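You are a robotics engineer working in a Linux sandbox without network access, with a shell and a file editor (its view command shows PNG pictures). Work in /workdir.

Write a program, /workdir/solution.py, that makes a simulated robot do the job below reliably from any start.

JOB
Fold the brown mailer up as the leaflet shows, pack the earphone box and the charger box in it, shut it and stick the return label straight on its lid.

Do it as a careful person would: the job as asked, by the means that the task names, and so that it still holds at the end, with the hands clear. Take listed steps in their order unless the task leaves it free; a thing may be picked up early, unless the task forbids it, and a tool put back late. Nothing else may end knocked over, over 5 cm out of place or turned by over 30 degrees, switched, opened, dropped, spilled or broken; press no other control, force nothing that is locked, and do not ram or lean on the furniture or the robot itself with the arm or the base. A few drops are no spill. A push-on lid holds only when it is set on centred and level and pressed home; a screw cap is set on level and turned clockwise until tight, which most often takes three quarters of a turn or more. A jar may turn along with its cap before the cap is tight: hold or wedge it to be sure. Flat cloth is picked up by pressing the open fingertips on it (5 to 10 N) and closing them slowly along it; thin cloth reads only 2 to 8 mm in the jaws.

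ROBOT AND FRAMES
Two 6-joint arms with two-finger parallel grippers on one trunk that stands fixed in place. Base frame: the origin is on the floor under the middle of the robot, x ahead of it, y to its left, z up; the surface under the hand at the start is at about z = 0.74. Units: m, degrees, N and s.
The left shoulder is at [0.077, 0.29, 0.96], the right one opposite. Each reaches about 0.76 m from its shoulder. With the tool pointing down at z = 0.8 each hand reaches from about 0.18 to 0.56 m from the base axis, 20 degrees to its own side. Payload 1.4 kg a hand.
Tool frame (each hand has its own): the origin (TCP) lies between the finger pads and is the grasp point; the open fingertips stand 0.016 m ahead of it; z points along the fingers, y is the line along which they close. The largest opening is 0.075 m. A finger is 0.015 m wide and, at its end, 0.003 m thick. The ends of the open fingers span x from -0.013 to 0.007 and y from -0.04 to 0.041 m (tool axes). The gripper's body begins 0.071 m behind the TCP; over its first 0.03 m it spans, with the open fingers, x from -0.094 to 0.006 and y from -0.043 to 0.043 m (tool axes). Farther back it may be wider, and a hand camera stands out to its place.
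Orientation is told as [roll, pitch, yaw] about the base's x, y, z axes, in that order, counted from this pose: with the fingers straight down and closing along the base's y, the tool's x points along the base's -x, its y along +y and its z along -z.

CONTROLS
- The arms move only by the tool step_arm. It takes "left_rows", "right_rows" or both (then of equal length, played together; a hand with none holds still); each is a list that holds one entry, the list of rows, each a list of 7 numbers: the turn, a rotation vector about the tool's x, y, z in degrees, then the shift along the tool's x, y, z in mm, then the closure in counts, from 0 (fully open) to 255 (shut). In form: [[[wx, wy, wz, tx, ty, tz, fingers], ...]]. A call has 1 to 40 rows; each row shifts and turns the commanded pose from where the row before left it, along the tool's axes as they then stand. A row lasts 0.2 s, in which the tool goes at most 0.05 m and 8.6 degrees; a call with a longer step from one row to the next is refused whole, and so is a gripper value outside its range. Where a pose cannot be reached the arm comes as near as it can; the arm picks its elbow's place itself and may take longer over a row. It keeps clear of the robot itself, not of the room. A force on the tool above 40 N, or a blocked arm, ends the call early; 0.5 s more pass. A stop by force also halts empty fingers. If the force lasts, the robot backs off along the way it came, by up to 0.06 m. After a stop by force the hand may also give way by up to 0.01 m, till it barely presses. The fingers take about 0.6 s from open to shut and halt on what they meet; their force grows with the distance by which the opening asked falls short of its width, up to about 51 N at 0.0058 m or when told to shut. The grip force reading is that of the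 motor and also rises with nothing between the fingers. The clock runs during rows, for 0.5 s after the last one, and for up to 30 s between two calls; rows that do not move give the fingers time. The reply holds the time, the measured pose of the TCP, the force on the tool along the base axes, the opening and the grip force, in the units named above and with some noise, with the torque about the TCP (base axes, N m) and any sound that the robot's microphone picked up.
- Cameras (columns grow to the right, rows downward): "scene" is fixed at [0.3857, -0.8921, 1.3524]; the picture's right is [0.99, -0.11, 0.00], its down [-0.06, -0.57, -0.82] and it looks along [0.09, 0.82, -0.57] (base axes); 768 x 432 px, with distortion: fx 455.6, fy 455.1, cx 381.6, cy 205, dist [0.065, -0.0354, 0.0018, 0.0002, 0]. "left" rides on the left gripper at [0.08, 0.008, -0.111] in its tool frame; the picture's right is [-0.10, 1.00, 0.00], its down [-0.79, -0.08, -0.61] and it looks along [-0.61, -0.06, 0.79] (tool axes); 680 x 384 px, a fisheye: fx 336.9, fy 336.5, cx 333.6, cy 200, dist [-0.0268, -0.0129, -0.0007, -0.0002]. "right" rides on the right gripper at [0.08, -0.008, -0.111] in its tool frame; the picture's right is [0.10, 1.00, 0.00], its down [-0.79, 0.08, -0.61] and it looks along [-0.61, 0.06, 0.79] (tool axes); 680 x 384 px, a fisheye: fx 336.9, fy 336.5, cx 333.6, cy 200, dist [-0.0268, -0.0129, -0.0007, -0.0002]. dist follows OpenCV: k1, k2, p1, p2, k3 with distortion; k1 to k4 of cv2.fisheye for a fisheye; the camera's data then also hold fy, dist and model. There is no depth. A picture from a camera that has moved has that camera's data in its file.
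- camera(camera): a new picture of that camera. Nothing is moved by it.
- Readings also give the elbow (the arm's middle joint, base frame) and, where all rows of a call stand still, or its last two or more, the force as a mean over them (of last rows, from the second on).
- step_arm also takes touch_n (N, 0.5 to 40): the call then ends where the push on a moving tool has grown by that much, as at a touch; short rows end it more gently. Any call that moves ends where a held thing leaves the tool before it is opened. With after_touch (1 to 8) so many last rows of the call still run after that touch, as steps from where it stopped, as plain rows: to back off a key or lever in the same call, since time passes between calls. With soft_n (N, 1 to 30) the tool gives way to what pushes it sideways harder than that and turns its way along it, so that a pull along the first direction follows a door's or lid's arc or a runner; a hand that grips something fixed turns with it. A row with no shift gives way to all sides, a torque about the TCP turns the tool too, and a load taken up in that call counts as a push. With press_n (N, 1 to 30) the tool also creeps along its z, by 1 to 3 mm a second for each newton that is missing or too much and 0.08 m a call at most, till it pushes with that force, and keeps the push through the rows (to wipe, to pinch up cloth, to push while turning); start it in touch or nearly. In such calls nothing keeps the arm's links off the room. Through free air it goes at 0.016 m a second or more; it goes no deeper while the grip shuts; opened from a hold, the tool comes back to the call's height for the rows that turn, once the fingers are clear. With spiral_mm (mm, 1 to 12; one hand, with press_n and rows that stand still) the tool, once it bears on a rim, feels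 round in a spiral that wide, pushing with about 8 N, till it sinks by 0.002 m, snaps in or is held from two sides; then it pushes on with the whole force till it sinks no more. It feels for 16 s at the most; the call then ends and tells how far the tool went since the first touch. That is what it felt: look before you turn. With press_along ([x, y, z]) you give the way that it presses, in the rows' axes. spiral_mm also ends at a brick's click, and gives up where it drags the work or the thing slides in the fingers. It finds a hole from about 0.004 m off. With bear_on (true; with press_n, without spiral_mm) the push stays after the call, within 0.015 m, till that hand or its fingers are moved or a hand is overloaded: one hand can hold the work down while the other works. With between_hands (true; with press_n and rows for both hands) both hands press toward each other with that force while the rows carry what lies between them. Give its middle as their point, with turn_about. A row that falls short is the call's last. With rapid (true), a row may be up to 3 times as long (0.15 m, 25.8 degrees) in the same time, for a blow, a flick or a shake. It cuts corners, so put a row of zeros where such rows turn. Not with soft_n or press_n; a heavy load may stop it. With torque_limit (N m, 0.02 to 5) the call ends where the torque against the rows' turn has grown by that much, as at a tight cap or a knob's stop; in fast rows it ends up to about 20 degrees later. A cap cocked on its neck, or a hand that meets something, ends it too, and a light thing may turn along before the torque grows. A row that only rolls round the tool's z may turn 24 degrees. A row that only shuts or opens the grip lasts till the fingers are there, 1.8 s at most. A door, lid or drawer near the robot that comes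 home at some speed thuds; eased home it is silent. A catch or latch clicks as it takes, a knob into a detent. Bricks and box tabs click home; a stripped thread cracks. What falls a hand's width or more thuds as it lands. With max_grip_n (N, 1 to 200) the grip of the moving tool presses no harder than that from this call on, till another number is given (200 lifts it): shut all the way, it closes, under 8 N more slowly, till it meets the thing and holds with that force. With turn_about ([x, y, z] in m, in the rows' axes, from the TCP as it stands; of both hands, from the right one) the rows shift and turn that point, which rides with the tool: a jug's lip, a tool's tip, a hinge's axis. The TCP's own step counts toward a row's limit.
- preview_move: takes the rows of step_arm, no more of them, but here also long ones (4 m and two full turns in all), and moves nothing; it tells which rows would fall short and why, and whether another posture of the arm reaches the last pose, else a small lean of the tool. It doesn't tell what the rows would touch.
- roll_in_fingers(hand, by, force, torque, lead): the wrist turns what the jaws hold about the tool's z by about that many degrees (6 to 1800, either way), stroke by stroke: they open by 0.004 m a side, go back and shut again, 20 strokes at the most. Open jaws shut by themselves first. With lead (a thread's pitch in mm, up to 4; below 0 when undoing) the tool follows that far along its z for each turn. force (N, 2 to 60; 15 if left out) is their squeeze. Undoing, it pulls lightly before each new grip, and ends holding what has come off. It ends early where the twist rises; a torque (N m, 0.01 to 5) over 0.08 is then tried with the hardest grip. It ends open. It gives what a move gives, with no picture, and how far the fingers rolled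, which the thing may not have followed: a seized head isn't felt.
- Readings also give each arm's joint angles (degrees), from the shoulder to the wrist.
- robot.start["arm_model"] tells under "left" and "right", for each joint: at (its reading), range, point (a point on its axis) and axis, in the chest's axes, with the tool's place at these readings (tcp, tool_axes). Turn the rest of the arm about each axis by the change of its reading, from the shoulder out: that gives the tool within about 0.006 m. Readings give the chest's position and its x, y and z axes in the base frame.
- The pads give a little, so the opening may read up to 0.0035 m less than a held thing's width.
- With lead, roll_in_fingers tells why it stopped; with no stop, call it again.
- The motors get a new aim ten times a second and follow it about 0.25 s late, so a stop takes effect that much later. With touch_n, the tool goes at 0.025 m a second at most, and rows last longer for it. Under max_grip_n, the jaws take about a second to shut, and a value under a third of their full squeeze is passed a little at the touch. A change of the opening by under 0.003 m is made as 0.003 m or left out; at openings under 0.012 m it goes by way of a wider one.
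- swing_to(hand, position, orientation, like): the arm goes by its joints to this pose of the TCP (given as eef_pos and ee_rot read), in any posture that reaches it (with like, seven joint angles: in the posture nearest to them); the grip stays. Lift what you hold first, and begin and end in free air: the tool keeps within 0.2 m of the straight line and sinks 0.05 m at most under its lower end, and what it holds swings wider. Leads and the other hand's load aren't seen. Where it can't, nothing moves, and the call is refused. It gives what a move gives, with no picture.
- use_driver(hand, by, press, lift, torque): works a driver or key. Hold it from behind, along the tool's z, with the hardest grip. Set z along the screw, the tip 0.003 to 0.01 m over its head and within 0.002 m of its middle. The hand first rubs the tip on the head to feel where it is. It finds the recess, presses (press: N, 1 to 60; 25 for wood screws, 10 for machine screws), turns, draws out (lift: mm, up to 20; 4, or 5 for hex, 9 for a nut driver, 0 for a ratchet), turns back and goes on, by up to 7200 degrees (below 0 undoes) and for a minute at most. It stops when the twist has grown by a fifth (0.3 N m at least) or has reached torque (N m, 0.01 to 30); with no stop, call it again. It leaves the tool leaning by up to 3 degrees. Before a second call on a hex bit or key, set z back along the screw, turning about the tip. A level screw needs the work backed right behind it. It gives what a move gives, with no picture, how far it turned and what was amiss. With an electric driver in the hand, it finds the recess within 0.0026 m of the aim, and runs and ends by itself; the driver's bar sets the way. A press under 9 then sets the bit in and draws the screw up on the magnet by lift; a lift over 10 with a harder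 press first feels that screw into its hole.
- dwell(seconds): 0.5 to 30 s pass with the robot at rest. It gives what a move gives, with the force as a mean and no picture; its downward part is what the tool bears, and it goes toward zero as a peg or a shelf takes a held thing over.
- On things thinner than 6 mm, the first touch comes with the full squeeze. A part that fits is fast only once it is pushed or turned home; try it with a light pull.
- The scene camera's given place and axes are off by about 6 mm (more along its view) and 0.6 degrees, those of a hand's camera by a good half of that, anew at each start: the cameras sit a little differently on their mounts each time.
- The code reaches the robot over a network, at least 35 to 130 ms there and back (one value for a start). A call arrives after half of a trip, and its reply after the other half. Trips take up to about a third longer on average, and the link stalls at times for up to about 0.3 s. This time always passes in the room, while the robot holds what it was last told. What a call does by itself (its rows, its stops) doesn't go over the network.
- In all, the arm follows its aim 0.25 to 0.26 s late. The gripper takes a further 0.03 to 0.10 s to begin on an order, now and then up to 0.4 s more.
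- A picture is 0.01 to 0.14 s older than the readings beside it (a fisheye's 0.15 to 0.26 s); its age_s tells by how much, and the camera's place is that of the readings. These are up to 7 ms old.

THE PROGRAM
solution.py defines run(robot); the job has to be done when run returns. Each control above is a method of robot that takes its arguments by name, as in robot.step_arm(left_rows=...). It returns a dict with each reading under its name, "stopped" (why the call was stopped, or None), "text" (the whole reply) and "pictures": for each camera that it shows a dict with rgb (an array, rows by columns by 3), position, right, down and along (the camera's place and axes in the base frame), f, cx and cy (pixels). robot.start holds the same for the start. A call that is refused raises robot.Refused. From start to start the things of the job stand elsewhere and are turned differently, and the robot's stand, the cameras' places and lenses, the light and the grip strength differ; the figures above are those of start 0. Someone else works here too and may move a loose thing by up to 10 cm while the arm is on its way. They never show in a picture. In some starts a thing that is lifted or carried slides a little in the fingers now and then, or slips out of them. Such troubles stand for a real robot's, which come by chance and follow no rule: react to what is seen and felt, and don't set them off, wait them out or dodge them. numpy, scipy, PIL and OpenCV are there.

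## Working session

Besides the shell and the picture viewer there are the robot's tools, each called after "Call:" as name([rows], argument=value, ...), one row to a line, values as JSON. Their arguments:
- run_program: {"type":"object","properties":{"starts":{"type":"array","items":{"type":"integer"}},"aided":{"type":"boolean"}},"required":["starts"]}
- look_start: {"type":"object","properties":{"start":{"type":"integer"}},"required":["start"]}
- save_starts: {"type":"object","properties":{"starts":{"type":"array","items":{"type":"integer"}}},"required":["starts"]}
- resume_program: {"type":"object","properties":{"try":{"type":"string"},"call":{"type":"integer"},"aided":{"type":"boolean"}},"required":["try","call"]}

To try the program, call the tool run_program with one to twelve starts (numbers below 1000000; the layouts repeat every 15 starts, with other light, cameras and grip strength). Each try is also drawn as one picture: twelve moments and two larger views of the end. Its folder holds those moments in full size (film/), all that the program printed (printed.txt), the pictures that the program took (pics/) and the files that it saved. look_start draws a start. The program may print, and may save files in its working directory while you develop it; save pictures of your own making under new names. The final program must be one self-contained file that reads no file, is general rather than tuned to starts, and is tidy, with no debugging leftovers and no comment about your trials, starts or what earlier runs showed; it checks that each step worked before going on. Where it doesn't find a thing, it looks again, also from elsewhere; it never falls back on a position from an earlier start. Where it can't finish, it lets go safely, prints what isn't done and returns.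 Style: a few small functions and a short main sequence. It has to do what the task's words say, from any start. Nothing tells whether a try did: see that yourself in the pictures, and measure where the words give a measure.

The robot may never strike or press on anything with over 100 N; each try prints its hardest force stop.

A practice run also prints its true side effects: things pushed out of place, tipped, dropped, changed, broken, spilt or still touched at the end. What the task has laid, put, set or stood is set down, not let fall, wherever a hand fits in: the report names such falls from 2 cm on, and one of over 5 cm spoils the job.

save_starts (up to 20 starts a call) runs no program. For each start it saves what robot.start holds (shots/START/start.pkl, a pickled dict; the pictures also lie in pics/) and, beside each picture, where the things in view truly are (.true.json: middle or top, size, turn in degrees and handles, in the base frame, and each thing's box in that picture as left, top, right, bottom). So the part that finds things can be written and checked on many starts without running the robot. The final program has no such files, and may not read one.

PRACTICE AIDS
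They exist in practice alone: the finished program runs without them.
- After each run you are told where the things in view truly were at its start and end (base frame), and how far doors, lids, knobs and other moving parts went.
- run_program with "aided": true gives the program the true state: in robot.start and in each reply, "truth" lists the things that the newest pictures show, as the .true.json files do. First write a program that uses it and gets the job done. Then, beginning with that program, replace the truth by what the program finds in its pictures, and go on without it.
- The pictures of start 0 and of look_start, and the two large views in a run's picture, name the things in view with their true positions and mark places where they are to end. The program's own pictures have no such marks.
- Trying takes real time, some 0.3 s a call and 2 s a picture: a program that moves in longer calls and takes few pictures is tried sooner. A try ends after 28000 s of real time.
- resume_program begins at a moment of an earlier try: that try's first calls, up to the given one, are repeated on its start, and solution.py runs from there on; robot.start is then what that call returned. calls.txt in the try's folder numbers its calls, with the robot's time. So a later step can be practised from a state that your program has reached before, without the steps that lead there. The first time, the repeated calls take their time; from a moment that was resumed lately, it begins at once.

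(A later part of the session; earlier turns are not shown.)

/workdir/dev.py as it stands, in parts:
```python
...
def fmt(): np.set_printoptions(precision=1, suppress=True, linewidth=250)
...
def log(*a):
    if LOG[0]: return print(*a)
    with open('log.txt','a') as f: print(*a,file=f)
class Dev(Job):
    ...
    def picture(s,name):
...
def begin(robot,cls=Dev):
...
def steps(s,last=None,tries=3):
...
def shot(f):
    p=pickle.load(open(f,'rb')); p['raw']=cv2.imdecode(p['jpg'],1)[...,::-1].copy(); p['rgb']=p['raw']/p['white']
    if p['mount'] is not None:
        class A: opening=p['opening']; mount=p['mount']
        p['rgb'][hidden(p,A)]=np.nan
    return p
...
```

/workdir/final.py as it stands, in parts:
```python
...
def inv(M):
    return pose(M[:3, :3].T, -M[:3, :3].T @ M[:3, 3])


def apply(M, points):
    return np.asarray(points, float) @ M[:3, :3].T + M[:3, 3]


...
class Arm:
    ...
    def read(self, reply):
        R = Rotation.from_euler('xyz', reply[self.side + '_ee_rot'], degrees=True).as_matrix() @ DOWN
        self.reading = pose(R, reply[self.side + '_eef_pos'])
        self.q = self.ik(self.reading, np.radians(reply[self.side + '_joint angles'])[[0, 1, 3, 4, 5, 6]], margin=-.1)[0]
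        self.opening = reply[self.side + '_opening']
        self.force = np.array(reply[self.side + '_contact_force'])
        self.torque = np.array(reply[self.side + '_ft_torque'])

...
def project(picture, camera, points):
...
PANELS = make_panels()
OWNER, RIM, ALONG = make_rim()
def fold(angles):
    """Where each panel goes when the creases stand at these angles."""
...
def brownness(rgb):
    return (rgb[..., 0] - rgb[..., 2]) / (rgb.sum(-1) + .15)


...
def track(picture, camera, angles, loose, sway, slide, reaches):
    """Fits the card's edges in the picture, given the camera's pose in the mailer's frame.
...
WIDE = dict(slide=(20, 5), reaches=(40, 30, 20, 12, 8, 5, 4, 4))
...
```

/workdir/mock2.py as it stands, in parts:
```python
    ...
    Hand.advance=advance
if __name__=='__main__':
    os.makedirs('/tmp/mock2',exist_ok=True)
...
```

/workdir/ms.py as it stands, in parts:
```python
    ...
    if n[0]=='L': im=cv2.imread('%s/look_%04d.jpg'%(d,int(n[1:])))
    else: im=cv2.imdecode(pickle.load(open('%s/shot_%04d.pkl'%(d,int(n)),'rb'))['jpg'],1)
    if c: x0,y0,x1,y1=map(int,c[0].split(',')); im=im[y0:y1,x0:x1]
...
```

```bash
cd /workdir && cp solution.py old/solution_087.py && cat > solution.py <<'EOF'
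import os; os.environ['OMP_NUM_THREADS']=os.environ['OPENBLAS_NUM_THREADS']='1'
import sys; sys.path.insert(0,'/workdir')
import dev
def run(robot): dev.steps(dev.begin(robot),'turn the left ears in',tries=1)
EOF
sed -n 20,290p plan.py
```

```text
            i = job.hands.index(hand)
            E = inv(box @ seen) @ hand.fk(q + x[12 * i:12 * i + 6]) @ nudge(mounts[i], x[12 * i + 6:12 * i + 12])
            out += [*(apply(E, (0, 0, .15)) - (0, 0, .15)) / MM, *np.degrees(turn_of(E)) * 3]
        return np.r_[out, x / np.r_[([.04] * 6 + [.0005] * 3 + [.005] * 3) * 2, .01, .01, .02]]

    fit = least_squares(miss, np.r_[job.left.offset, FREE, job.right.offset, np.zeros(9)], loss='soft_l1', f_scale=2, x_scale=.01, ftol=1e-3)
    for i, hand in enumerate(job.hands):
        hand.offset, hand.mount = fit.x[12 * i:12 * i + 6], nudge(mounts[i], fit.x[12 * i + 6:12 * i + 12])
    job.place(nudge(job.box, (fit.x[24], fit.x[25], 0, 0, 0, fit.x[26])))
    return np.abs(fit.fun[:-27].reshape(-1, 6)).max(1)


def calibrate(job):
    """Finds the flat blank, and learns from many views of it where the hands and their cameras truly are."""
    found = [find_mailer(job.picture('scene'), {})]
    job.move({hand: [hand.home()] for hand in job.hands}, **FAST)
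    for name in ('scene', 'right', 'left'):
        if max(score for score, _ in found) < .7:
            found.append(find_mailer(job.picture(name), {}))
    score, box = max(found, key=lambda f: f[0])
    require(score > .3, 'the blank is not to be seen')
    job.place(box)
    sightings, (x, y, _) = [], apply(box, (0, .05, 0))
    for hand, span in ((job.right, (-.24, -.1)), (job.left, (-.1, -.04))):
        pictures, middle = [], on_table(np.clip(x - .05, .37, .41), np.clip(y, *span), -90)
        for waypoint in [w for w in (hand.at(*sight, box=middle) for sight in SIGHTS) if hand.room(w[0]) > 0][:9]:
            job.go(hand, waypoint, **FAST)
            picture, first = job.view(hand), not any(h is hand for h, *_ in sightings)
            blank = find_mailer(picture, {}, job.box)[1] if first else job.box
            seen, _, _, count, share = track(picture, inv(blank) @ picture['pose'], {}, {}, (20, 4), (1, 1), (40, 30, 30, 20, 12, 8, 5, 4, 4))
            pictures.append(picture)
            if count > 80 and share > .5:
                sightings.append((hand, hand.q + hand.bias(hand.q) - hand.offset, seen))
                if first:
                    fit_arms(job, sightings)
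        hand.shift = mount_shift(pictures, hand)
        job.go(hand, hand.home(), **FAST)
        job.note('sights', hand.side, len(pictures), sum(h is hand for h, *_ in sightings), hand.shift / MM)  #dev
        require(sum(h is hand for h, *_ in sightings) >= 4, 'the blank was seen too seldom')
    misses = fit_arms(job, sightings)
    job.note('calibrated', misses, job.box[:2, 3] / MM, heading(job.box), job.where(), *(np.degrees(h.offset) for h in job.hands))  #dev
    require(np.sort(misses)[-2] < 7, 'the views of the blank disagree')


def survey(job):
    """Finds the small boxes, the label, the leaflet's foot and the table's edges."""
    pictures, best, site = [], {}, job.site
    for side, *view in OVERVIEWS:
        hand = getattr(job, side)
        job.move({h: [hand.at(*view, box=on_table(0, 0, -90)) if h is hand else h.home()] for h in job.hands}, **FAST)
        pictures.append(job.view(hand))
        if side == 'left':
            for name in SURE:
                best[name] = max(best.get(name, (0, None)), find(pictures[-1], name), key=lambda f: f[0])
        if len(pictures) >= 4 and not job.again and all(best[name][0] > SURE[name] + .1 for name in SURE):
            break
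    job.go(hand, hand.home(), **FAST)
    for name, (score, place) in best.items():
        require(score > SURE[name], f'the {name} is not to be seen')
        site.things[name] = place
    pictures.append(job.picture('scene'))
    for name, (outward, span, turns) in EDGES.items():
        edge = find_edge(pictures[:-1], outward, span, turns)
        site.edges[name] = find_edge(pictures, outward, span, turns) if edge is None else edge
        require(site.edges[name] is not None, f'the {name} edge is not to be seen')
        job.note(name, '%.2f' % find_edge.top, site.edges[name][:2, 3] / MM, heading(site.edges[name]))  #dev
    job.note('things', [(n, '%.2f' % s, p[:2, 3] / MM, round(heading(p))) for n, (s, p) in best.items()])  #dev


# ---------------------------------------------------------------- choosing where to work

def lack(margins, wanted):
    """The cost of keeping less than the wanted margin, by the smallest along the last axis."""
    return np.maximum(wanted - margins.min(-1), 0) ** 2


def spread(poses, points):
    """The points, carried by each of the poses."""
    return points @ poses[..., :3, :3].swapaxes(-1, -2) + poses[..., None, :3, 3]


def swept(work):
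    """The points, in the mailer's frame, through which the hands pass low down in this work."""
    points = []
    for hand, waypoints in work:
        poses = [inv(hand.box) @ M for M, _ in waypoints]
        points += [apply(blend(A, B, t), hand_points()) for A, B in zip(poses, poses[1:] + poses[-1:]) for t in (0, .5)]
    points = np.concatenate(points)
    return points[np.unique(np.floor(points / .02), axis=0, return_index=True)[1]]


def best_pose(job, work, outline, bearing, liked, boxes=()):
    """The pose of the mailer that suits this work best; and by how much (mm) its present pose falls short of that."""
    def local(hand, M, push):
        M, B = liked @ inv(hand.box) @ M, (liked @ inv(hand.box))[:3, :3]
        return inv(liked) @ (hand.bent(M, np.r_[B @ push[:3], B @ push[3:]]) if push.any() else M)

    tools = [(hand, np.array([local(hand, *waypoint) for waypoint in waypoints])) for hand, waypoints in work]
    points = swept(work)
    points = points[(points[:, 2] < .15) & (np.hypot(*points[:, :2].T) > .06)]

    def cost(poses):
        room = np.concatenate([hand.room(poses[:, None] @ M) for hand, M in tools], 1)
        clear, support = job.site.clearance(spread(poses, points), boxes), job.site.support(spread(poses, bearing))
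        free = job.site.clearance(spread(poses, outline), boxes)
        best_pose.parts = room, clear.min(1), support.min(1), free.min(1)  #dev
        return lack(room, 14) + 2 * lack(clear, 18) + 6 * lack(free, 8) + 2 * lack(support, 14)

    options = []
    for yaw in range(-135, -59, 5):
        poses = np.array([on_table(x, y, yaw) for x in np.arange(.32, .47, .01) for y in np.arange(-.32, .03, .02)])
        costs = cost(poses) + (((poses - liked)[:, :2, 3] / .02) ** 2).sum(1) + ((yaw - heading(liked)) / 5) ** 2
        options.append((costs.min(), poses[costs.argmin()]))
    best = min(options, key=lambda option: option[0])[1]
    present, least = np.sqrt(cost(np.array([job.box, best])))
    job.note('best pose', best[:2, 3] / MM, round(heading(best)), 'cost %.0f now %.0f' % (least, present), 'room %.0f @%d clear %.0f support %.0f free %.0f' % (best_pose.parts[0][1].min(), best_pose.parts[0][1].argmin(), *(p[1] for p in best_pose.parts[1:])))  #dev
    return best, present - least


def slide_path(job, target):
    """Poses that take the flat blank to the target, clear of the feeder and the leaflet and without tipping off the table."""
    middle = np.array([0, .05, 0])
    start, end, turning = apply(job.box, middle), apply(target, middle), wrap(heading(target) - heading(job.box))
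    options = []
    for turning in {turning, turning - 360 * np.sign(turning) * (abs(turning) > 150)}:
        for bulge in [(x, y, 0) for x in np.arange(-.12, .13, .02) for y in np.arange(-.16, .09, .02)]:
            t = np.linspace(0, 1, 25)
            places = start + np.outer(t, end - start) + np.outer(np.sin(np.pi * t), bulge)
            path = np.array([pose(rz(heading(job.box) + turning * k), p) @ pose(p=-middle) for k, p in zip(t, places)])
            points = spread(path, RIM[::6])
            cost = lack(job.site.clearance(points), 22) + lack(points[..., 0] / MM, 130) + lack(job.site.support(places[:, None]), 80)
            cost += lack(job.site.clearance(points, BOXES), 22) / 10
            options.append((cost.mean() + np.linalg.norm(bulge) / MM / 4 + abs(turning) / 10, path))
    return min(options, key=lambda option: option[0])[1]


def slide_spots(job, poses, spots):
    """The two spots at which the hands can best press on the mailer while it goes through these poses."""
    clouds, costs = {}, {}
    for hand in job.hands:
        places = spread(poses, spots).swapaxes(0, 1)
        tools = np.array([[hand.over(p, 3)[0] for p in path] for path in places])
        clouds[hand] = spread(tools, hand_points(0))
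        costs[hand] = lack(hand.room(tools), 14) + lack(job.site.support(places), 25) + lack(job.site.clearance(clouds[hand]).min(-1), 15)

    def cost(pair):
        a, b = clouds[job.left][pair[0]], clouds[job.right][pair[1]]
        gaps = np.linalg.norm(a[:, :, None] - b[:, None], axis=-1).ravel() / MM
        apart = (a[:, 0, 1] - b[:, 0, 1]) / MM
        return costs[job.left][pair[0]] + costs[job.right][pair[1]] + lack(gaps, 75) + lack(apart, 260) / 100

    pair = min(np.ndindex(len(spots), len(spots)), key=cost)
    job.note('spots', spots[list(pair), :2].ravel() / MM, 'cost %.0f' % cost(pair) ** .5)  #dev
    return dict(zip(job.hands, spots[list(pair)]))


def slide(job, path, spots, force=7):
    """Presses a fingertip of each hand on the card and slides the mailer along the path, stroke by stroke."""
    def distance(A, B):
        return np.linalg.norm(apply(A, spots) - apply(B, spots), axis=1).max() / MM

    for hand in job.hands:
        hand.grip = SHUT
    for _ in range(12):
        if distance(job.box, path[-1]) < 12:
            return
        ahead = path[np.argmin([distance(job.box, P) for P in path]):]
        goal = [P for i, P in enumerate(ahead) if i == 0 or distance(job.box, P) < 170 and abs(wrap(heading(P) - heading(job.box))) < 38][-1]
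        chosen = slide_spots(job, np.array([blend(job.box, goal, t) for t in (0, .5, 1)]), spots)
        job.move({h: [h.lifted(110), h.over(apply(job.box, chosen[h]), 110)] for h in job.hands}, max_grip_n=200, **FAST)
        job.move({h: [h.over(apply(job.box, chosen[h]), z, (0, 0, -f)) for z, f in ((25, 0), (14, 0), (8, 0), (3, 1), (3, 4), (3, force))]
                  for h in job.hands}, speed=35, spin=7)
        for _ in range(3):
            start = job.box
            held = {h: apply(inv(start) @ h.goal, (.0065, 0, .016)) for h in job.hands}
            tracks = {h: [apply(blend(start, goal, t), held[h]) for t in np.linspace(0, 1, 7)] for h in job.hands}
            job.move({h: [h.over(b, 3, .55 * force * unit(b - a + 1e-9) - (0, 0, force)) for a, b in zip(tracks[h], tracks[h][1:])]
                      + [h.over(tracks[h][-1], 3, (0, 0, -force))] for h in job.hands}, speed=15)
            job.place(blend(start, goal, .85))
            job.note('stroke to', goal[:2, 3] / MM, round(heading(goal)))  #dev
            seen = job.look(job.right, **WIDE) or job.look(job.left, **WIDE)
            if not seen or distance(goal, path[-1]) > 1 or not 7 < distance(job.box, goal) < 40:
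                break
        job.move({h: [h.shifted(0, 0, 0), h.shifted(0, 0, 110)] for h in job.hands})
        require(seen or job.look(job.right, **WIDE), 'the mailer was lost from sight')
    raise Failed('the mailer does not slide')


# ---------------------------------------------------------------- the small boxes
PACKING = (0, 34)
GRASPS = [(yaw, pitch) for yaw in (0, 180) for pitch in (-15, 0, 12, 25, 38)]
HARD = 220
STANDING = ((-97, -60, -99), (97, 60, 72)), ((-140, 49, 70), (140, 64, 240))


def on_box(hand, place, grasp, z, down=0, x=0, y=0):
    """The waypoint of a grip on the middle of a small box's long sides; the grasp is the tool's yaw and pitch."""
    yaw, pitch = grasp
    back = (9 - .14 * pitch) * np.cos(np.radians(yaw))
    return hand.at(x, y - back, z + .22 * max(0, -pitch), yaw, pitch, push=(0, 0, -down), box=place)


def others(job, name):
    return [other for other in BOXES if other != name and other not in job.done]


def hand_cost(job, name, tools, points, wanted=8, mailer=None):
    """How badly each row of the left hand's poses suits its reach and the things about, with the mailer among them once it stands."""
    mailer, points = job.box if job.angles else mailer, spread(tools, points).reshape(len(tools), -1, 3)
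    clear = job.site.clearance(points, others(job, name))
    if mailer is not None:
        clear = np.min([clear, *(outside(mailer, points, *block) for block in STANDING)], 0)
    return 2 * lack(job.left.room(tools), 8) + 3 * lack(clear, wanted)


def grasp_cost(job, name, places, grasp, mailer=None):
    """How badly this grasp suits a small box at each of these places."""
    tools = places[:, None] @ np.array([on_box(job.left, np.eye(4), grasp, z)[0] for z in (3, 55, 110)])
    stopped = sum((np.abs(tools - M) < (.35, .35, .35, .07)).all((2, 3)).any(1) for M in job.stops)
    return hand_cost(job, name, tools, hand_points(BOXES[name][0] + 16), 8, mailer) + 150 * stopped


def travel(job, *waypoints, name=None, **options):
    """Takes the left hand to the first waypoint by the way that keeps best clear of all things, and then along the others."""
    hand, points, ways = job.left, hand_points(75), []
    if job.carried:
        name, place, grasp = job.carried
        load = np.r_[rectangle(*BOXES[name][:2]), [(0, 0, -30)]] * MM
        points = np.r_[points, apply(inv(on_box(hand, place, grasp, 3)[0]) @ place, load)]
    start, end = hand.goal, waypoints[0][0]
    for height in (95, 130, 170, 215):
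        first, last = [raised((M, FREE), max(0, height - hand.tip(0, M)[2]))[0] for M in (start, end)]
        for aside in [(x, y, 0) for x in (0, -.06, -.12, .06) for y in (0, .07, .14)]:
            middle = pose(p=aside) @ blend(first, last, .5)
            for way in ([start, first, M, last, end] for M in (middle, hand.over(middle[:3, 3], hand.tip(0, middle)[2])[0])):
                tools = np.array([blend(A, B, t) for A, B in zip(way, way[1:]) for t in (.2, .4, .6, .8, 1)])
                length = sum(np.linalg.norm((B - A)[:3] * (.1, .1, .1, 1)) for A, B in zip(way, way[1:]))
                ways.append((hand_cost(job, name, tools[:, None], points, 22).mean() + length / MM / 40, way[1:-1]))
    way = min(ways, key=lambda option: option[0])[1]
    job.note('travel cost %.0f (plain %.0f)' % (min(c for c, _ in ways), ways[0][0]), *(hand.tip(0, M).round() for M in (start, way[1], end)))  #dev
    job.go(hand, *[(M, FREE) for M in way], *waypoints, **{**FAST, **options})


def place_cost(job, name, places, avoid):
    """How badly each of these places suits a small box that is to keep clear of these points."""
    rim = spread(places, np.array([(x, y, 0) for x in (-.5, 0, .5) for y in (-.5, -.17, .17, .5)]) * BOXES[name] * MM)
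    gaps = cKDTree(np.r_[avoid, apply(job.box, job.outline())][:, :2]).query(rim[..., :2])[0] / MM
    return lack(gaps, 30) + 10 * (lack(gaps, 15) + lack(job.site.clearance(rim + (0, 0, .015), others(job, name)), 12) + lack(job.site.support(rim), 10))


def find_again(job, hand, name):
    """Finds a small box or the label near where it was, from where the hand is; tells how far (mm) it has moved."""
    was = job.site.things[name]
    score, place = find(job.view(hand), name, (was[:2, 3] - .18, was[:2, 3] + .18))
    job.note('find', name, '%.2f' % score, place[:2, 3] / MM, round(heading(place)), job.whereis(name))  #dev
    if score < SURE[name]:
        return None
    if abs(wrap(heading(place) - heading(was))) > 90:
        place = place @ pose(rz(180))
    job.site.things[name] = place
    return np.linalg.norm(apply(place, rectangle(.05, .08)) - apply(was, rectangle(.05, .08)), axis=1).max() / MM


def search(job, name):
    """Looks for a small box or the label all over the table."""
    hand = job.left
    for _, *view in OVERVIEWS[2:]:
        waypoint = hand.at(*view, box=on_table(0, 0, -90))
        if hand_cost(job, name, waypoint[0][None, None], hand_points(75), 20)[0] < HARD:
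            travel(job, waypoint, grip=OPEN)
            score, place = find(job.view(hand), name)
```

Call:
run_program(starts=[1026], aided=true)

```text
start 1026: the program ran to its end; ended at 405 s after 257 calls; force stops 0; side effects: return box right side is still touched; picture: runs/088_start1026/film.png
truly, at the start (base frame, m): brown mailer middle [0.508, -0.089, 0.741], turned 97.0 degrees; earphone box middle [0.27, 0.118, 0.749], turned -70.0 degrees; brown mailer inside top [0.504, -0.089, 0.743], turned 97.0 degrees; charger box middle [0.336, 0.248, 0.75], turned 39.0 degrees; return label middle [0.543, 0.187, 0.815], turned -68.0 degrees; brown mailer lid middle [0.331, -0.109, 0.741], turned to -0.0 degrees (shut 90.0, open 0.0); brown mailer tuck flap middle [0.247, -0.119, 0.741], turned to -0.0 degrees (shut 90.0, open 0.0); brown mailer right lid wing middle [0.318, -0.003, 0.741], turned to 0.0 degrees (shut 90.0, open 0.0); brown mailer back wall middle [0.418, -0.099, 0.741], turned to -0.0 degrees (shut 90.0, open 0.0); brown mailer left lid wing middle [0.343, -0.215, 0.741], turned to 0.0 degrees (shut 90.0, open 0.0); brown mailer right back ear middle [0.407, 0.015, 0.741], turned to 0.0 degrees (shut 90.0, open 0.0); brown mailer left back ear middle [0.433, -0.213, 0.741], turned to 0.0 degrees (shut 90.0, open 0.0); brown mailer right outer wall middle [0.493, 0.037, 0.741], turned to -0.0 degrees (shut 90.0, open 0.0); brown mailer right inner wall middle [0.485, 0.11, 0.741], turned to 0.0 degrees (shut 90.0, open 0.0); brown mailer left outer wall middle [0.523, -0.215, 0.741], turned to -0.0 degrees (shut 90.0, open 0.0); brown mailer right wall top middle [0.489, 0.074, 0.741], turned to 0.0 degrees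 (shut 90.0, open 0.0)
truly, at the end (base frame, m): brown mailer middle [0.376, -0.212, 0.741], turned -88.0 degrees; brown mailer inside top [0.38, -0.212, 0.743], turned -88.0 degrees; charger box middle [0.336, 0.248, 0.75], turned 39.0 degrees; return label middle [0.543, 0.187, 0.815], turned -68.0 degrees; brown mailer right wall top middle [0.381, -0.376, 0.741], turned to 0.8 degrees (shut 90.0, open 0.0); brown mailer right outer wall middle [0.38, -0.339, 0.741], turned to -0.1 degrees (shut 90.0, open 0.0); brown mailer right inner wall middle [0.383, -0.412, 0.742], turned to 0.0 degrees (shut 90.0, open 0.0); brown mailer right front ear middle [0.345, -0.303, 0.776], turned to 90.0 degrees (shut 90.0, open 0.0); brown mailer right back ear middle [0.433, -0.306, 0.782], turned to 76.3 degrees (shut 90.0, open 0.0); brown mailer left inner wall middle [0.37, -0.012, 0.742], turned to 0.4 degrees (shut 90.0, open 0.0); brown mailer left wall top middle [0.371, -0.048, 0.742], turned to -0.3 degrees (shut 90.0, open 0.0); brown mailer left front ear middle [0.339, -0.121, 0.776], turned to 85.6 degrees (shut 90.0, open 0.0); brown mailer left back ear middle [0.427, -0.115, 0.782], turned to 78.2 degrees (shut 90.0, open 0.0); brown mailer left outer wall middle [0.372, -0.085, 0.742], turned to 0.0 degrees (shut 90.0, open 0.0); brown mailer right lid wing middle [0.503, -0.315, 0.843], turned to 1.0 degrees (shut 90.0, open 0.0); brown mailer front wall middle [0.317, -0.214, 0.775], turned to 85.3 degrees (shut 90.0, open 0.0)
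truly, parts that move: brown mailer lid turns from 90 (shut) to 0 (open) degrees: -0 at the start, -0.2 to 1.9 on the way, 0.7 at the end; brown mailer tuck flap turns from 90 (shut) to 0 (open) degrees: -0 at the start, -0 to 0.2 on the way, 0.2 at the end; brown mailer right lid wing turns from 90 (shut) to 0 (open) degrees: 0 at the start, 0 to 1.4 on the way, 1 at the end; brown mailer back wall turns from 90 (shut) to 0 (open) degrees: -0 at the start, -0 to 146.5 on the way, 56.4 at the end; brown mailer left lid wing turns from 90 (shut) to 0 (open) degrees: 0 at the start, 0 to 0.3 on the way, 0.3 at the end; brown mailer right back ear turns from 90 (shut) to 0 (open) degrees: 0 at the start, -20.4 to 148 on the way, 76.3 at the end; brown mailer left back ear turns from 90 (shut) to 0 (open) degrees: 0 at the start, -20.4 to 152.2 on the way, 78.2 at the end; brown mailer right outer wall turns from 90 (shut) to 0 (open) degrees: -0 at the start, -0.1 to 0.4 on the way, -0.1 at the end
```

```bash
cd /workdir && grep -n -A60 "DONE stand the back" runs/088_start1026/log.txt | cut -c1-260; ls runs/087_start1026 runs/087_start1026/pics | head -40
```

```text
87:== DONE stand the back wall up (cpu 1) resume at 217 t 330.3
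88-  218 best pose [ 380. -200.] -90 cost 0 now 10 room 15 @15 clear 37 support 64 free 125
89-look 221 r  123 0.79 d [-2.5 -0.2 -0.9] box [ 361. -218.] -89 true [ 368. -212.] -89.0 back 77(?) front 95(?)
90-  ANG ear 224 ([0.374, -0.212, 0.742], -87.0, 0) back=56 Lbacke=-8 Lfronte=-37 Rbacke=148
91-  ANG ear 228  front=80 Rbacke=76 Rfronte=172
92-look 232 r  132 0.66 d [ 3.4 -7.9  0.6] box [ 364. -214.] -88 true [ 374. -212.] -87.0 back 54(?) front 82(?) Rfronte 84(90) Rbacke 85(76)
93-  ANG ears 233  Rfronte=90
94-  235 ears in [91, 77, 59, 54]
95-== DONE turn the right ears in (cpu 7) resume at 234 t 364.8
96-look 238 r  191 0.70 d [ 1.1 -0.5 -0.4] box [ 366. -212.] -88 true [ 374. -212.] -87.0 
97-look 243 l  86 0.66 d [ 3.1 -1.1  0.9] box [ 365. -215.] -89 true [ 374. -212.] -87.0 back 60(?) front 78(?)
98-  ANG ear 246 ([0.376, -0.212, 0.742], -88.0, 0) back=47 Lbacke=152
99-  ANG ear 250 ([0.376, -0.212, 0.741], -88.0, 0) back=56 front=85 Lbacke=78 Lfronte=164
100-look 254 l  131 0.78 d [ 4.9 -4.4  0.6] box [ 368. -220.] -89 true [ 376. -212.] -88.0 back 53(?) front 86(?) Lfronte 84(86) Lbacke 85(78)
101-  ANG ears 255  Lfronte=86
102-  257 ears in [110, 79, 90, 62]
103-== DONE turn the left ears in (cpu 3) resume at 256 t 404.6
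runs/087_start1026:
calls.txt
film
film.png
pics
printed.txt
solution.py

runs/087_start1026/pics:
000_left.json
000_left.png
000_right.json
000_right.png
000_scene.json
000_scene.png
001_scene.json
001_scene.png
005_right.json
005_right.png
009_right.json
009_right.png
012_right.json
012_right.png
016_right.json
016_right.png
020_right.json
020_right.png
023_right.json
023_right.png
027_right.json
027_right.png
031_right.json
031_right.png
034_right.json
034_right.png
039_left.json
039_left.png
043_left.json
043_left.png
046_left.json
```

```bash
cd /workdir && grep -n "ear_work" -A12 ops.py | sed -n 14,80p; cat > /tmp/et.py <<'EOF'
import sys,glob,re; sys.path.insert(0,'/workdir')
from dev import *
fmt()
def covered(picture, camera, angles, names):
    places, mask = fold(angles), np.zeros(picture['rgb'].shape[:2], np.uint8)
    for name in names:
        rim = apply(places[name], RIM[OWNER == list(PANELS).index(name)])
        cv2.fillPoly(mask, [project(picture, camera, rim).clip(-1e4, 1e4).astype(np.int32)], 1)
    return mask
def out_share(picture, camera, angles, ear):
    brown = brownness(cv2.GaussianBlur(picture['rgb'], (0, 0), .7))
    free = (cv2.dilate(covered(picture, camera, angles, PANELS), np.ones((11, 11))) == 0) & np.isfinite(brown)
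    res=[]
    for angle in (10,-10,-30,-50,-70):
        region = free & (covered(picture, camera, {**angles, ear: angle}, [ear]) > 0)
        res.append((int(region.sum()), (brown[region] > .09).mean() if region.any() else 0))
    return res
if __name__=='__main__':
  for d in sorted(glob.glob('/workdir/runs/08[3-8]_*')):
    try: L=open(d+'/log.txt').read().split('\n')
    except OSError: continue
    looks=[(i,l) for i,l in enumerate(L) if l.startswith('look')]
    for k,(i,l) in enumerate(looks):
        if 'fronte' in l and 'backe' in l and ('Rfronte' in l)!=('Lfronte' in l):
            side='right' if 'Rfronte' in l else 'left'
            pre=[m for j,m in looks[max(0,k-3):k] if m.split()[2]==side[0] and 'back' in m and 'front' in m and 'fronte' not in m]
            for tag,m in (('pre',pre[-1] if pre else None),('post',l)):
                if not m: continue
                p=shot(d+'/shot_%04d.pkl'%int(m.split()[1])); ears=[side+' front ear',side+' back ear']
                A={**p['angles'],ears[0]:84,ears[1]:84}
                fits=[track(p,inv(p['box'])@p['pose'],{**A,'back':b},{'back':8,'front':6,ears[0]:8,ears[1]:8},(3,.8),**WIDE) for b in (68,52)]
                seen,_,A,c,s=max(fits,key=lambda f:f[3]*f[4])
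                print(d[-14:],m.split()[1],side[0],'%-4s'%tag,'b%2.0f'%A['back'],*['| '+' '.join('%4d:%.2f'%r for r in out_share(p,seen,A,e)) for e in ears],flush=True)
EOF
timeout 550 python3 /tmp/et.py
```

```text
--
740:def ear_work(job):
741-    """The main waypoints of turning the ears in."""
742-    return ([(hand, [on_side(hand, 90), on_side(hand, 3)]) for hand in job.hands]
743-            + [(hand, [on_ear(hand, end, EARS[end][0][0], out=40 * (end == 'back'), up=30)] + [on_ear(hand, end, a) for a, *_ in EARS[end][1::2]])
744-               for hand in job.hands for end in EARS])
745-
746-
747-def side_work(job, *hands):
748-    """The main waypoints of folding these hands' side walls."""
749-    left, right = job.hands
750-    on_back = right, [on_front(right, 93), on_lid(right, 84), tilted(right, on_lid(right, 84), 4, 45)]
751-    return ([on_back if left in hands else (left, [astride(left, 32, 9, down=8)])]
752-            + [(hand, [rising(hand, 9, 11, out=35), rising(hand, 9, 11), rising(hand, 42, 18), rising(hand, 90, 18, opening=64),
--
791:    walls, sides, base = wall_work(job) + ear_work(job), side_work(job, *job.hands), RIM[np.abs(RIM[:, 1]) < .06][::2]
792-    first, _ = best_pose(job, walls, RIM[::2], BEARING, on_table(.38, -.18, -92))
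793-    second, _ = best_pose(job, sides, base, BEARING[:4], first)
794-    third, _ = best_pose(job, closing_work(job), BEARING[:4], BEARING[:4], CLOSING)
795-    passed = spread(slide_path(job, first), RIM[::2])[2:]
796-    clear_way(job, np.concatenate([*passed, apply(first, swept(walls)), apply(second, np.r_[swept(sides), base]), apply(third, RIM[OWNER == 0])]), third)
797-    job.sight(job.right, job.right.over(apply(job.box, (0, .05, 0)), 170))
798-    slide(job, slide_path(job, first), FLAT_SPOTS)
s/083_start300 236 r pre  b77 |    0:0.00 1489:0.79 2796:0.97 3516:0.81 3600:0.71 |  939:1.00 2452:0.92 3210:0.64 3390:0.56 3087:0.56
s/083_start300 247 r post b65 |    0:0.00 1224:0.00 2324:0.00 2923:0.00 3030:0.00 | 1138:0.00 2332:0.00 2870:0.00 2899:0.00 2544:0.00
s/083_start300 256 l pre  b65 |    0:0.00 1397:0.88 2597:1.00 3255:0.84 3338:0.72 | 1035:1.00 2103:1.00 2589:0.81 2599:0.74 2179:0.80
s/083_start300 267 l post b54 |    0:0.00 1283:0.00 2416:0.00 3012:0.00 3121:0.00 | 1492:0.00 2633:0.00 3116:0.00 3036:0.00 2582:0.00
s/083_start301 203 r pre  b79 |    0:0.00 1392:0.75 2681:0.92 3380:0.81 3512:0.70 |  794:1.00 2314:0.92 3111:0.61 3327:0.53 3062:0.53
s/083_start301 214 r post b55 |    0:0.00 1253:0.00 2313:0.00 2864:0.00 2943:0.00 | 1345:0.00 2421:0.00 2893:0.00 2845:0.00 2432:0.00
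s/083_start301 223 l pre  b56 |    0:0.00 1484:0.86 2719:1.00 3351:0.89 3407:0.77 | 1107:1.00 2111:1.00 2558:0.85 2514:0.81 2060:0.92
s/083_start301 234 l post b55 |    0:0.00 1246:0.00 2397:0.00 3036:0.00 3149:0.00 | 1522:0.00 2668:0.00 3124:0.00 3035:0.00 2567:0.00
s/083_start302 237 r pre  b78 |    0:0.00 1382:0.79 2642:0.97 3317:0.84 3430:0.73 |  771:1.00 2262:0.91 3066:0.61 3291:0.52 3044:0.52
s/083_start302 248 r post b64 |    0:0.00 1172:0.00 2214:0.00 2797:0.00 2892:0.00 | 1104:0.00 2259:0.00 2801:0.00 2826:0.00 2486:0.00
s/083_start302 258 l pre  b66 |    0:0.00 1389:0.81 2630:0.98 3287:0.82 3376:0.72 |  981:1.00 2058:0.97 2545:0.71 2517:0.66 2107:0.72
s/083_start302 269 l post b55 |    0:0.00 1192:0.00 2316:0.00 2932:0.00 3050:0.00 | 1430:0.00 2537:0.00 2978:0.00 2909:0.00 2449:0.00
s/083_start304 205 r pre  b80 |   19:1.00 1738:0.51 2960:0.26 3551:0.19 3572:0.18 |  826:1.00 2363:0.89 3184:0.60 3395:0.52 3108:0.52
s/083_start304 216 r post b65 |  265:0.00 1768:0.00 2697:0.00 3073:0.00 2985:0.00 | 1169:0.00 2407:0.00 2942:0.00 2973:0.00 2582:0.00
s/083_start304 225 l pre  b62 |  377:1.00 2012:0.48 2994:0.29 3394:0.23 3249:0.22 | 1153:1.00 2171:0.96 2611:0.73 2561:0.69 2122:0.77
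s/083_start304 236 l post b57 |   34:0.00 1507:0.00 2547:0.00 3075:0.00 3055:0.00 | 1527:0.00 2591:0.00 3006:0.00 2897:0.00 2435:0.00
s/084_start305 227 r pre  b78 |    0:0.00 1145:0.74 2642:0.95 3537:0.81 3810:0.67 |  924:1.00 2527:0.91 3379:0.62 3564:0.54 3270:0.54
s/084_start305 238 r post b62 |    0:0.00 1325:0.00 2460:0.00 3077:0.00 3164:0.00 | 1236:0.00 2481:0.00 3056:0.00 3080:0.00 2690:0.00
s/084_start305 269 l pre  b73 |    2:1.00 1530:0.84 2644:0.97 3204:0.83 3213:0.74 |  810:1.00 1888:0.82 2185:0.64 2117:0.61 1722:0.70
s/084_start305 280 l post b54 |   76:0.00 1590:0.00 2567:0.00 3064:0.00 3051:0.00 | 1425:0.00 2603:0.00 3114:0.00 3050:0.00 2602:0.00
s/084_start306 252 r pre  b77 |    0:0.00  958:0.73 2426:0.95 3366:0.77 3651:0.63 |  872:1.00 2397:0.94 3187:0.64 3377:0.55 3095:0.56
s/084_start306 263 r post b57 |    0:0.00 1290:0.00 2416:0.00 3010:0.00 3104:0.00 | 1368:0.00 2536:0.00 3021:0.00 2995:0.00 2566:0.00
s/084_start306 272 l pre  b58 |    0:0.00 1441:0.81 2644:0.97 3255:0.80 3341:0.69 | 1071:1.00 2072:0.98 2535:0.75 2492:0.71 2047:0.81
s/084_start306 283 l post b53 |    0:0.00 1183:0.00 2287:0.00 2880:0.00 2993:0.00 | 1421:0.00 2555:0.00 3008:0.00 2946:0.00 2504:0.00
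s/084_start308 175 r pre  b78 |    0:0.00  941:0.69 2443:0.91 3370:0.80 3672:0.66 |  844:1.00 2442:0.88 3273:0.59 3487:0.51 3194:0.51
s/084_start308 186 r post b65 |    0:0.00 1287:0.00 2376:0.00 2969:0.00 3060:0.00 | 1088:0.00 2362:0.00 2935:0.00 2992:0.00 2639:0.00
s/084_start308 195 l pre  b66 |    0:0.00 1497:0.81 2793:0.98 3486:0.81 3574:0.71 | 1064:1.00 2086:0.99 2545:0.74 2507:0.69 2043:0.77
s/084_start308 206 l post b53 |    0:0.00 1280:0.00 2453:0.00 3094:0.00 3205:0.00 | 1543:0.00 2696:0.00 3170:0.00 3078:0.00 2614:0.00
s/084_start319 160 r pre  b78 |    0:0.00  960:0.69 2498:0.92 3455:0.82 3768:0.68 |  894:1.00 2509:0.93 3355:0.63 3549:0.55 3237:0.55
s/084_start319 171 r post b65 |    0:0.00 1195:0.00 2299:0.00 2908:0.00 3028:0.00 | 1137:0.00 2368:0.00 2930:0.00 2963:0.00 2607:0.00
s/084_start319 180 l pre  b66 |    0:0.00 1207:0.80 2514:0.98 3228:0.85 3373:0.73 |  930:1.00 1941:0.98 2420:0.72 2422:0.66 2012:0.73
s/084_start319 191 l post b55 |    0:0.00 1173:0.00 2281:0.00 2907:0.00 3011:0.00 | 1435:0.00 2495:0.00 2938:0.00 2863:0.00 2437:0.00
/085_start1000 185 r pre  b78 |    0:0.00  933:0.73 2457:0.97 3414:0.75 3730:0.61 |  965:1.00 2499:0.92 3266:0.64 3436:0.56 3122:0.57
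/085_start1000 194 r post b65 |    0:0.00 1219:0.00 2362:0.00 3003:0.00 3123:0.00 | 1247:0.00 2447:0.00 2993:0.00 3000:0.00 2614:0.00
/085_start1000 202 l pre  b65 |    0:0.00 1261:0.81 2493:0.99 3177:0.79 3310:0.68 |  874:1.00 1850:0.97 2320:0.70 2315:0.64 1911:0.71
/085_start1000 211 l post b54 |    0:0.00 1098:0.00 2187:0.00 2809:0.00 2941:0.00 | 1363:0.00 2414:0.00 2874:0.00 2826:0.00 2401:0.00
/085_start1001 214 r pre  b77 |    0:0.00  724:0.70 2103:0.96 3011:0.78 3352:0.63 |  820:1.00 2232:0.97 2968:0.66 3137:0.57 2875:0.57
/085_start1001 223 r post b58 |    0:0.00 1300:0.00 2291:0.00 2809:0.00 2852:0.00 | 1213:0.00 2317:0.00 2799:0.00 2804:0.00 2422:0.00
/085_start1001 231 l pre  b58 |    0:0.00 1411:0.81 2621:0.98 3265:0.85 3349:0.75 |  925:1.00 1901:0.97 2351:0.74 2300:0.70 1859:0.79
/085_start1001 240 l post b55 |    0:0.00 1230:0.00 2340:0.00 2941:0.00 3056:0.00 | 1438:0.00 2573:0.00 3025:0.00 2971:0.00 2516:0.00
/085_start1002 202 r pre  b67 |    0:0.00  989:0.72 2479:0.97 3417:0.76 3699:0.62 | 1459:1.00 2857:0.94 3462:0.72 3458:0.66 3020:0.70
/085_start1002 211 r post b68 |    0:0.00 1262:0.00 2385:0.00 3010:0.00 3125:0.00 | 1162:0.00 2404:0.00 2966:0.00 3003:0.00 2634:0.00
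/085_start1002 219 l pre  b68 |    0:0.00 1291:0.82 2611:0.99 3315:0.80 3477:0.69 | 1155:1.00 2196:0.96 2603:0.74 2555:0.69 2117:0.76
/085_start1002 228 l post b53 |    0:0.00 1363:0.00 2460:0.00 3023:0.00 3083:0.00 | 1471:0.00 2617:0.00 3111:0.00 3050:0.00 2582:0.00
/085_start1003 214 r pre  b69 |    2:1.00 1730:0.85 2980:1.00 3594:0.80 3628:0.71 | 1220:1.00 2708:0.96 3426:0.70 3486:0.63 3118:0.65
/085_start1003 223 r post b64 |    0:0.00 1389:0.00 2473:0.00 3028:0.00 3091:0.00 | 1204:0.00 2477:0.00 3028:0.00 3062:0.00 2658:0.00
/085_start1003 231 l pre  b66 |    0:0.00 1389:0.81 2634:0.99 3281:0.77 3383:0.67 |  896:1.00 1881:0.97 2351:0.70 2336:0.65 1890:0.72
/085_start1003 240 l post b52 |    0:0.00 1132:0.00 2229:0.00 2863:0.00 3007:0.00 | 1456:0.00 2527:0.00 2953:0.00 2888:0.00 2435:0.00
/085_start1008 228 r pre  b76 |    0:0.00  979:0.73 2468:0.96 3396:0.78 3694:0.63 |  961:1.00 2510:0.92 3299:0.64 3487:0.55 3149:0.56
/085_start1008 237 r post b65 |    0:0.00 1358:0.00 2459:0.00 3017:0.00 3082:0.00 | 1161:0.00 2427:0.00 3010:0.00 3062:0.00 2695:0.00
/085_start1008 245 l pre  b67 |    0:0.00 1481:0.82 2783:0.99 3468:0.78 3551:0.68 | 1101:1.00 2070:0.98 2486:0.74 2425:0.69 1976:0.78
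/085_start1008 254 l post b53 |    0:0.00 1157:0.00 2341:0.00 2999:0.00 3138:0.00 | 1563:0.00 2672:0.00 3107:0.00 3010:0.00 2526:0.00
/085_start1009 162 r pre  b78 |    0:0.00 1536:0.79 2822:0.96 3483:0.78 3574:0.67 |  890:1.00 2411:0.90 3194:0.62 3375:0.53 3087:0.54
/085_start1009 171 r post b58 |    0:0.00 1252:0.00 2318:0.00 2910:0.00 3017:0.00 | 1324:0.00 2458:0.00 2940:0.00 2904:0.00 2478:0.00
/085_start1009 179 l pre  b59 |    0:0.00 1535:0.83 2785:0.98 3418:0.83 3466:0.73 | 1058:1.00 2130:0.96 2612:0.73 2565:0.69 2100:0.77
/085_start1009 188 l post b56 |    0:0.00 1326:0.00 2474:0.00 3088:0.00 3178:0.00 | 1558:0.00 2646:0.00 3104:0.00 3002:0.00 2532:0.00
/085_start1012 197 r pre  b78 |    0:0.00  928:0.73 2456:0.96 3400:0.81 3738:0.65 |  948:1.00 2505:0.99 3309:0.67 3475:0.58 3169:0.58
/085_start1012 206 r post b59 |    0:0.00 1270:0.00 2372:0.00 2959:0.00 3080:0.00 | 1357:0.00 2497:0.00 2989:0.00 2960:0.00 2545:0.00
/085_start1012 214 l pre  b59 |    0:0.00 1431:0.79 2678:0.97 3329:0.87 3407:0.75 | 1057:1.00 2076:0.99 2535:0.76 2456:0.72 1996:0.81
/085_start1012 223 l post b55 |    0:0.00 1264:0.00 2350:0.00 2933:0.00 3044:0.00 | 1449:0.00 2572:0.00 3045:0.00 2976:0.00 2515:0.00
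/085_start1014 223 r pre  b71 |    0:0.00 1395:0.81 2709:0.99 3414:0.81 3538:0.70 | 1167:1.00 2550:0.96 3225:0.70 3298:0.63 2944:0.66
/085_start1014 232 r post b54 |    0:0.00 1118:0.00 2226:0.00 2840:0.00 2992:0.00 | 1339:0.00 2375:0.00 2851:0.00 2802:0.00 2388:0.00
/085_start1014 241 l pre  b54 |    0:0.00 1416:0.82 2633:0.97 3231:0.78 3320:0.68 | 1047:1.00 2145:0.98 2684:0.75 2633:0.72 2201:0.81
/085_start1014 250 l post b53 |    0:0.00 1117:0.00 2223:0.00 2826:0.00 2975:0.00 | 1347:0.00 2440:0.00 2915:0.00 2866:0.00 2440:0.00
/086_start1014 225 r pre  b71 |    0:0.00 1381:0.83 2697:0.99 3387:0.82 3517:0.70 | 1159:1.00 2542:0.97 3202:0.71 3276:0.64 2931:0.66
/086_start1014 236 r post b53 |    0:0.00 1117:0.00 2211:0.00 2821:0.00 2943:0.00 | 1341:0.00 2382:0.00 2827:0.00 2791:0.00 2379:0.00
/086_start1014 246 l pre  b54 |    0:0.00 1336:0.81 2594:0.98 3253:0.81 3358:0.70 | 1084:1.00 2168:0.96 2711:0.74 2669:0.71 2219:0.80
/086_start1014 257 l post b53 |    0:0.00 1145:0.00 2227:0.00 2852:0.00 2979:0.00 | 1387:0.00 2458:0.00 2926:0.00 2866:0.00 2449:0.00
/088_start1026 221 r pre  b77 |    0:0.00  807:0.71 2242:0.94 3145:0.81 3510:0.65 |  853:1.00 2324:0.94 3104:0.63 3270:0.55 2994:0.55
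/088_start1026 232 r post b53 |    0:0.00 1102:0.00 2222:0.00 2858:0.00 3001:0.00 | 1451:0.00 2439:0.00 2887:0.00 2812:0.00 2360:0.00
/088_start1026 243 l pre  b59 |    0:0.00 1488:0.81 2694:0.97 3304:0.83 3357:0.73 | 1115:1.00 2123:1.00 2558:0.81 2489:0.77 2053:0.87
/088_start1026 254 l post b54 |    0:0.00 1078:0.00 2217:0.00 2886:0.00 3047:0.00 | 1483:0.00 2557:0.00 2990:0.00 2888:0.00 2433:0.00
```

```bash
cd /workdir && grep -n "def has_dropped_in" -B25 -A20 ops.py | head -90; grep -n "fillPoly" *.py | grep -v "^final\|^solution\|^tt" | head -20
```

```text
421-    raise Failed(f'the {name} could not be taken')
422-
423-
424-def slip_of(job, name, z):
425-    """Sees that the small box is still held, with the fingertips z mm high; gives how far it lies ahead of its place in the fingers."""
426-    hand = job.left
427-    score, seen = find_at(job, hand, name, z - 3)
428-    slip = inv(hand.now @ inv(on_box(hand, np.eye(4), PACKING, z)[0])) @ seen
429-    job.note('in hand', name, '%.2f' % score, slip[:3, 3] / MM, '%.1f' % wrap(heading(slip), 180), job.whereis(name), job.where())  #dev
430-    require(hand.opening > .03 and score > .3, f'the {name} has slipped in the fingers')
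431-    return slip[1, 3]
432-
433-
434-def lies_in(job, name):
435-    score, seen = find_at(job, job.left, name, 3, dark=.28)
436-    middle = (inv(job.left.box) @ seen)[:2, 3] / MM
437-    job.note('packed', name, '%.2f' % score, middle, job.whereis(name), job.where())  #dev
438-    job.go(job.left, over_slot(job.left, name))
439-    return score > .3 and (np.abs(middle) < (70, 45)).all()
440-
441-
442-def over_slot(hand, name, y=-22, z=125):
443-    return on_box(hand, hand.box, PACKING, z, 0, SLOTS[name], y)
444-
445-
446:def has_dropped_in(job, name):
447-    """Looks whether a small box that has left the fingers lies in the mailer."""
448-    travel(job, over_slot(job.left, name), grip=OPEN)
449-    job.sight(job.left, over_slot(job.left, name, -10, 105), loose={'lid': 3})
450-    return lies_in(job, name)
451-
452-
453-def lay_in(job, name):
454-    hand = job.left
455-    job.go(hand, *[on_box(hand, job.site.things[name], PACKING, z) for z in (15, 45)], speed=15)
456-    slip_of(job, name, 45)
457-    travel(job, over_slot(hand, name), over_slot(hand, name, -10, 105), speed=28)
458-    slip = slip_of(job, name, 105)
459-    job.sight(hand, hand.stay(), loose={'lid': 3})
460-    slot = hand.box @ pose(p=hand.flip @ (SLOTS[name] * MM, .003 - np.clip(slip, -.004, .008), 0))
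461-    set_down(job, hand, name, lambda z, down: on_box(hand, slot, PACKING, z, down), 3)
462-    require(lies_in(job, name), f'the {name} does not lie in the mailer')
463-
464-
465-def pack(job, name):
466-    if not job.again or strayed(job) or not has_dropped_in(job, name):
core.py:305:        cv2.fillPoly(mask, [cv2.convexHull(project(picture, arm.mount, np.array(part) * MM).astype(np.int32))], 1)
mock.py:32:            cv2.fillPoly(im,[np.rint(project(p,C,P)*8).clip(-1e5,1e5).astype(np.int32)],col,cv2.LINE_8,3)
mock2.py:32:            cv2.fillPoly(im,[np.rint(project(p,C,P)*8).clip(-1e5,1e5).astype(np.int32)],col,cv2.LINE_8,3)
model.py:78:            cv2.fillPoly(mask, [polygon], 1, shift=3)
see.py:56:            cv2.fillPoly(inside, [np.rint((p[:, ::-1] / cell + half) * 16).astype(np.int32)], 1, shift=4)
```

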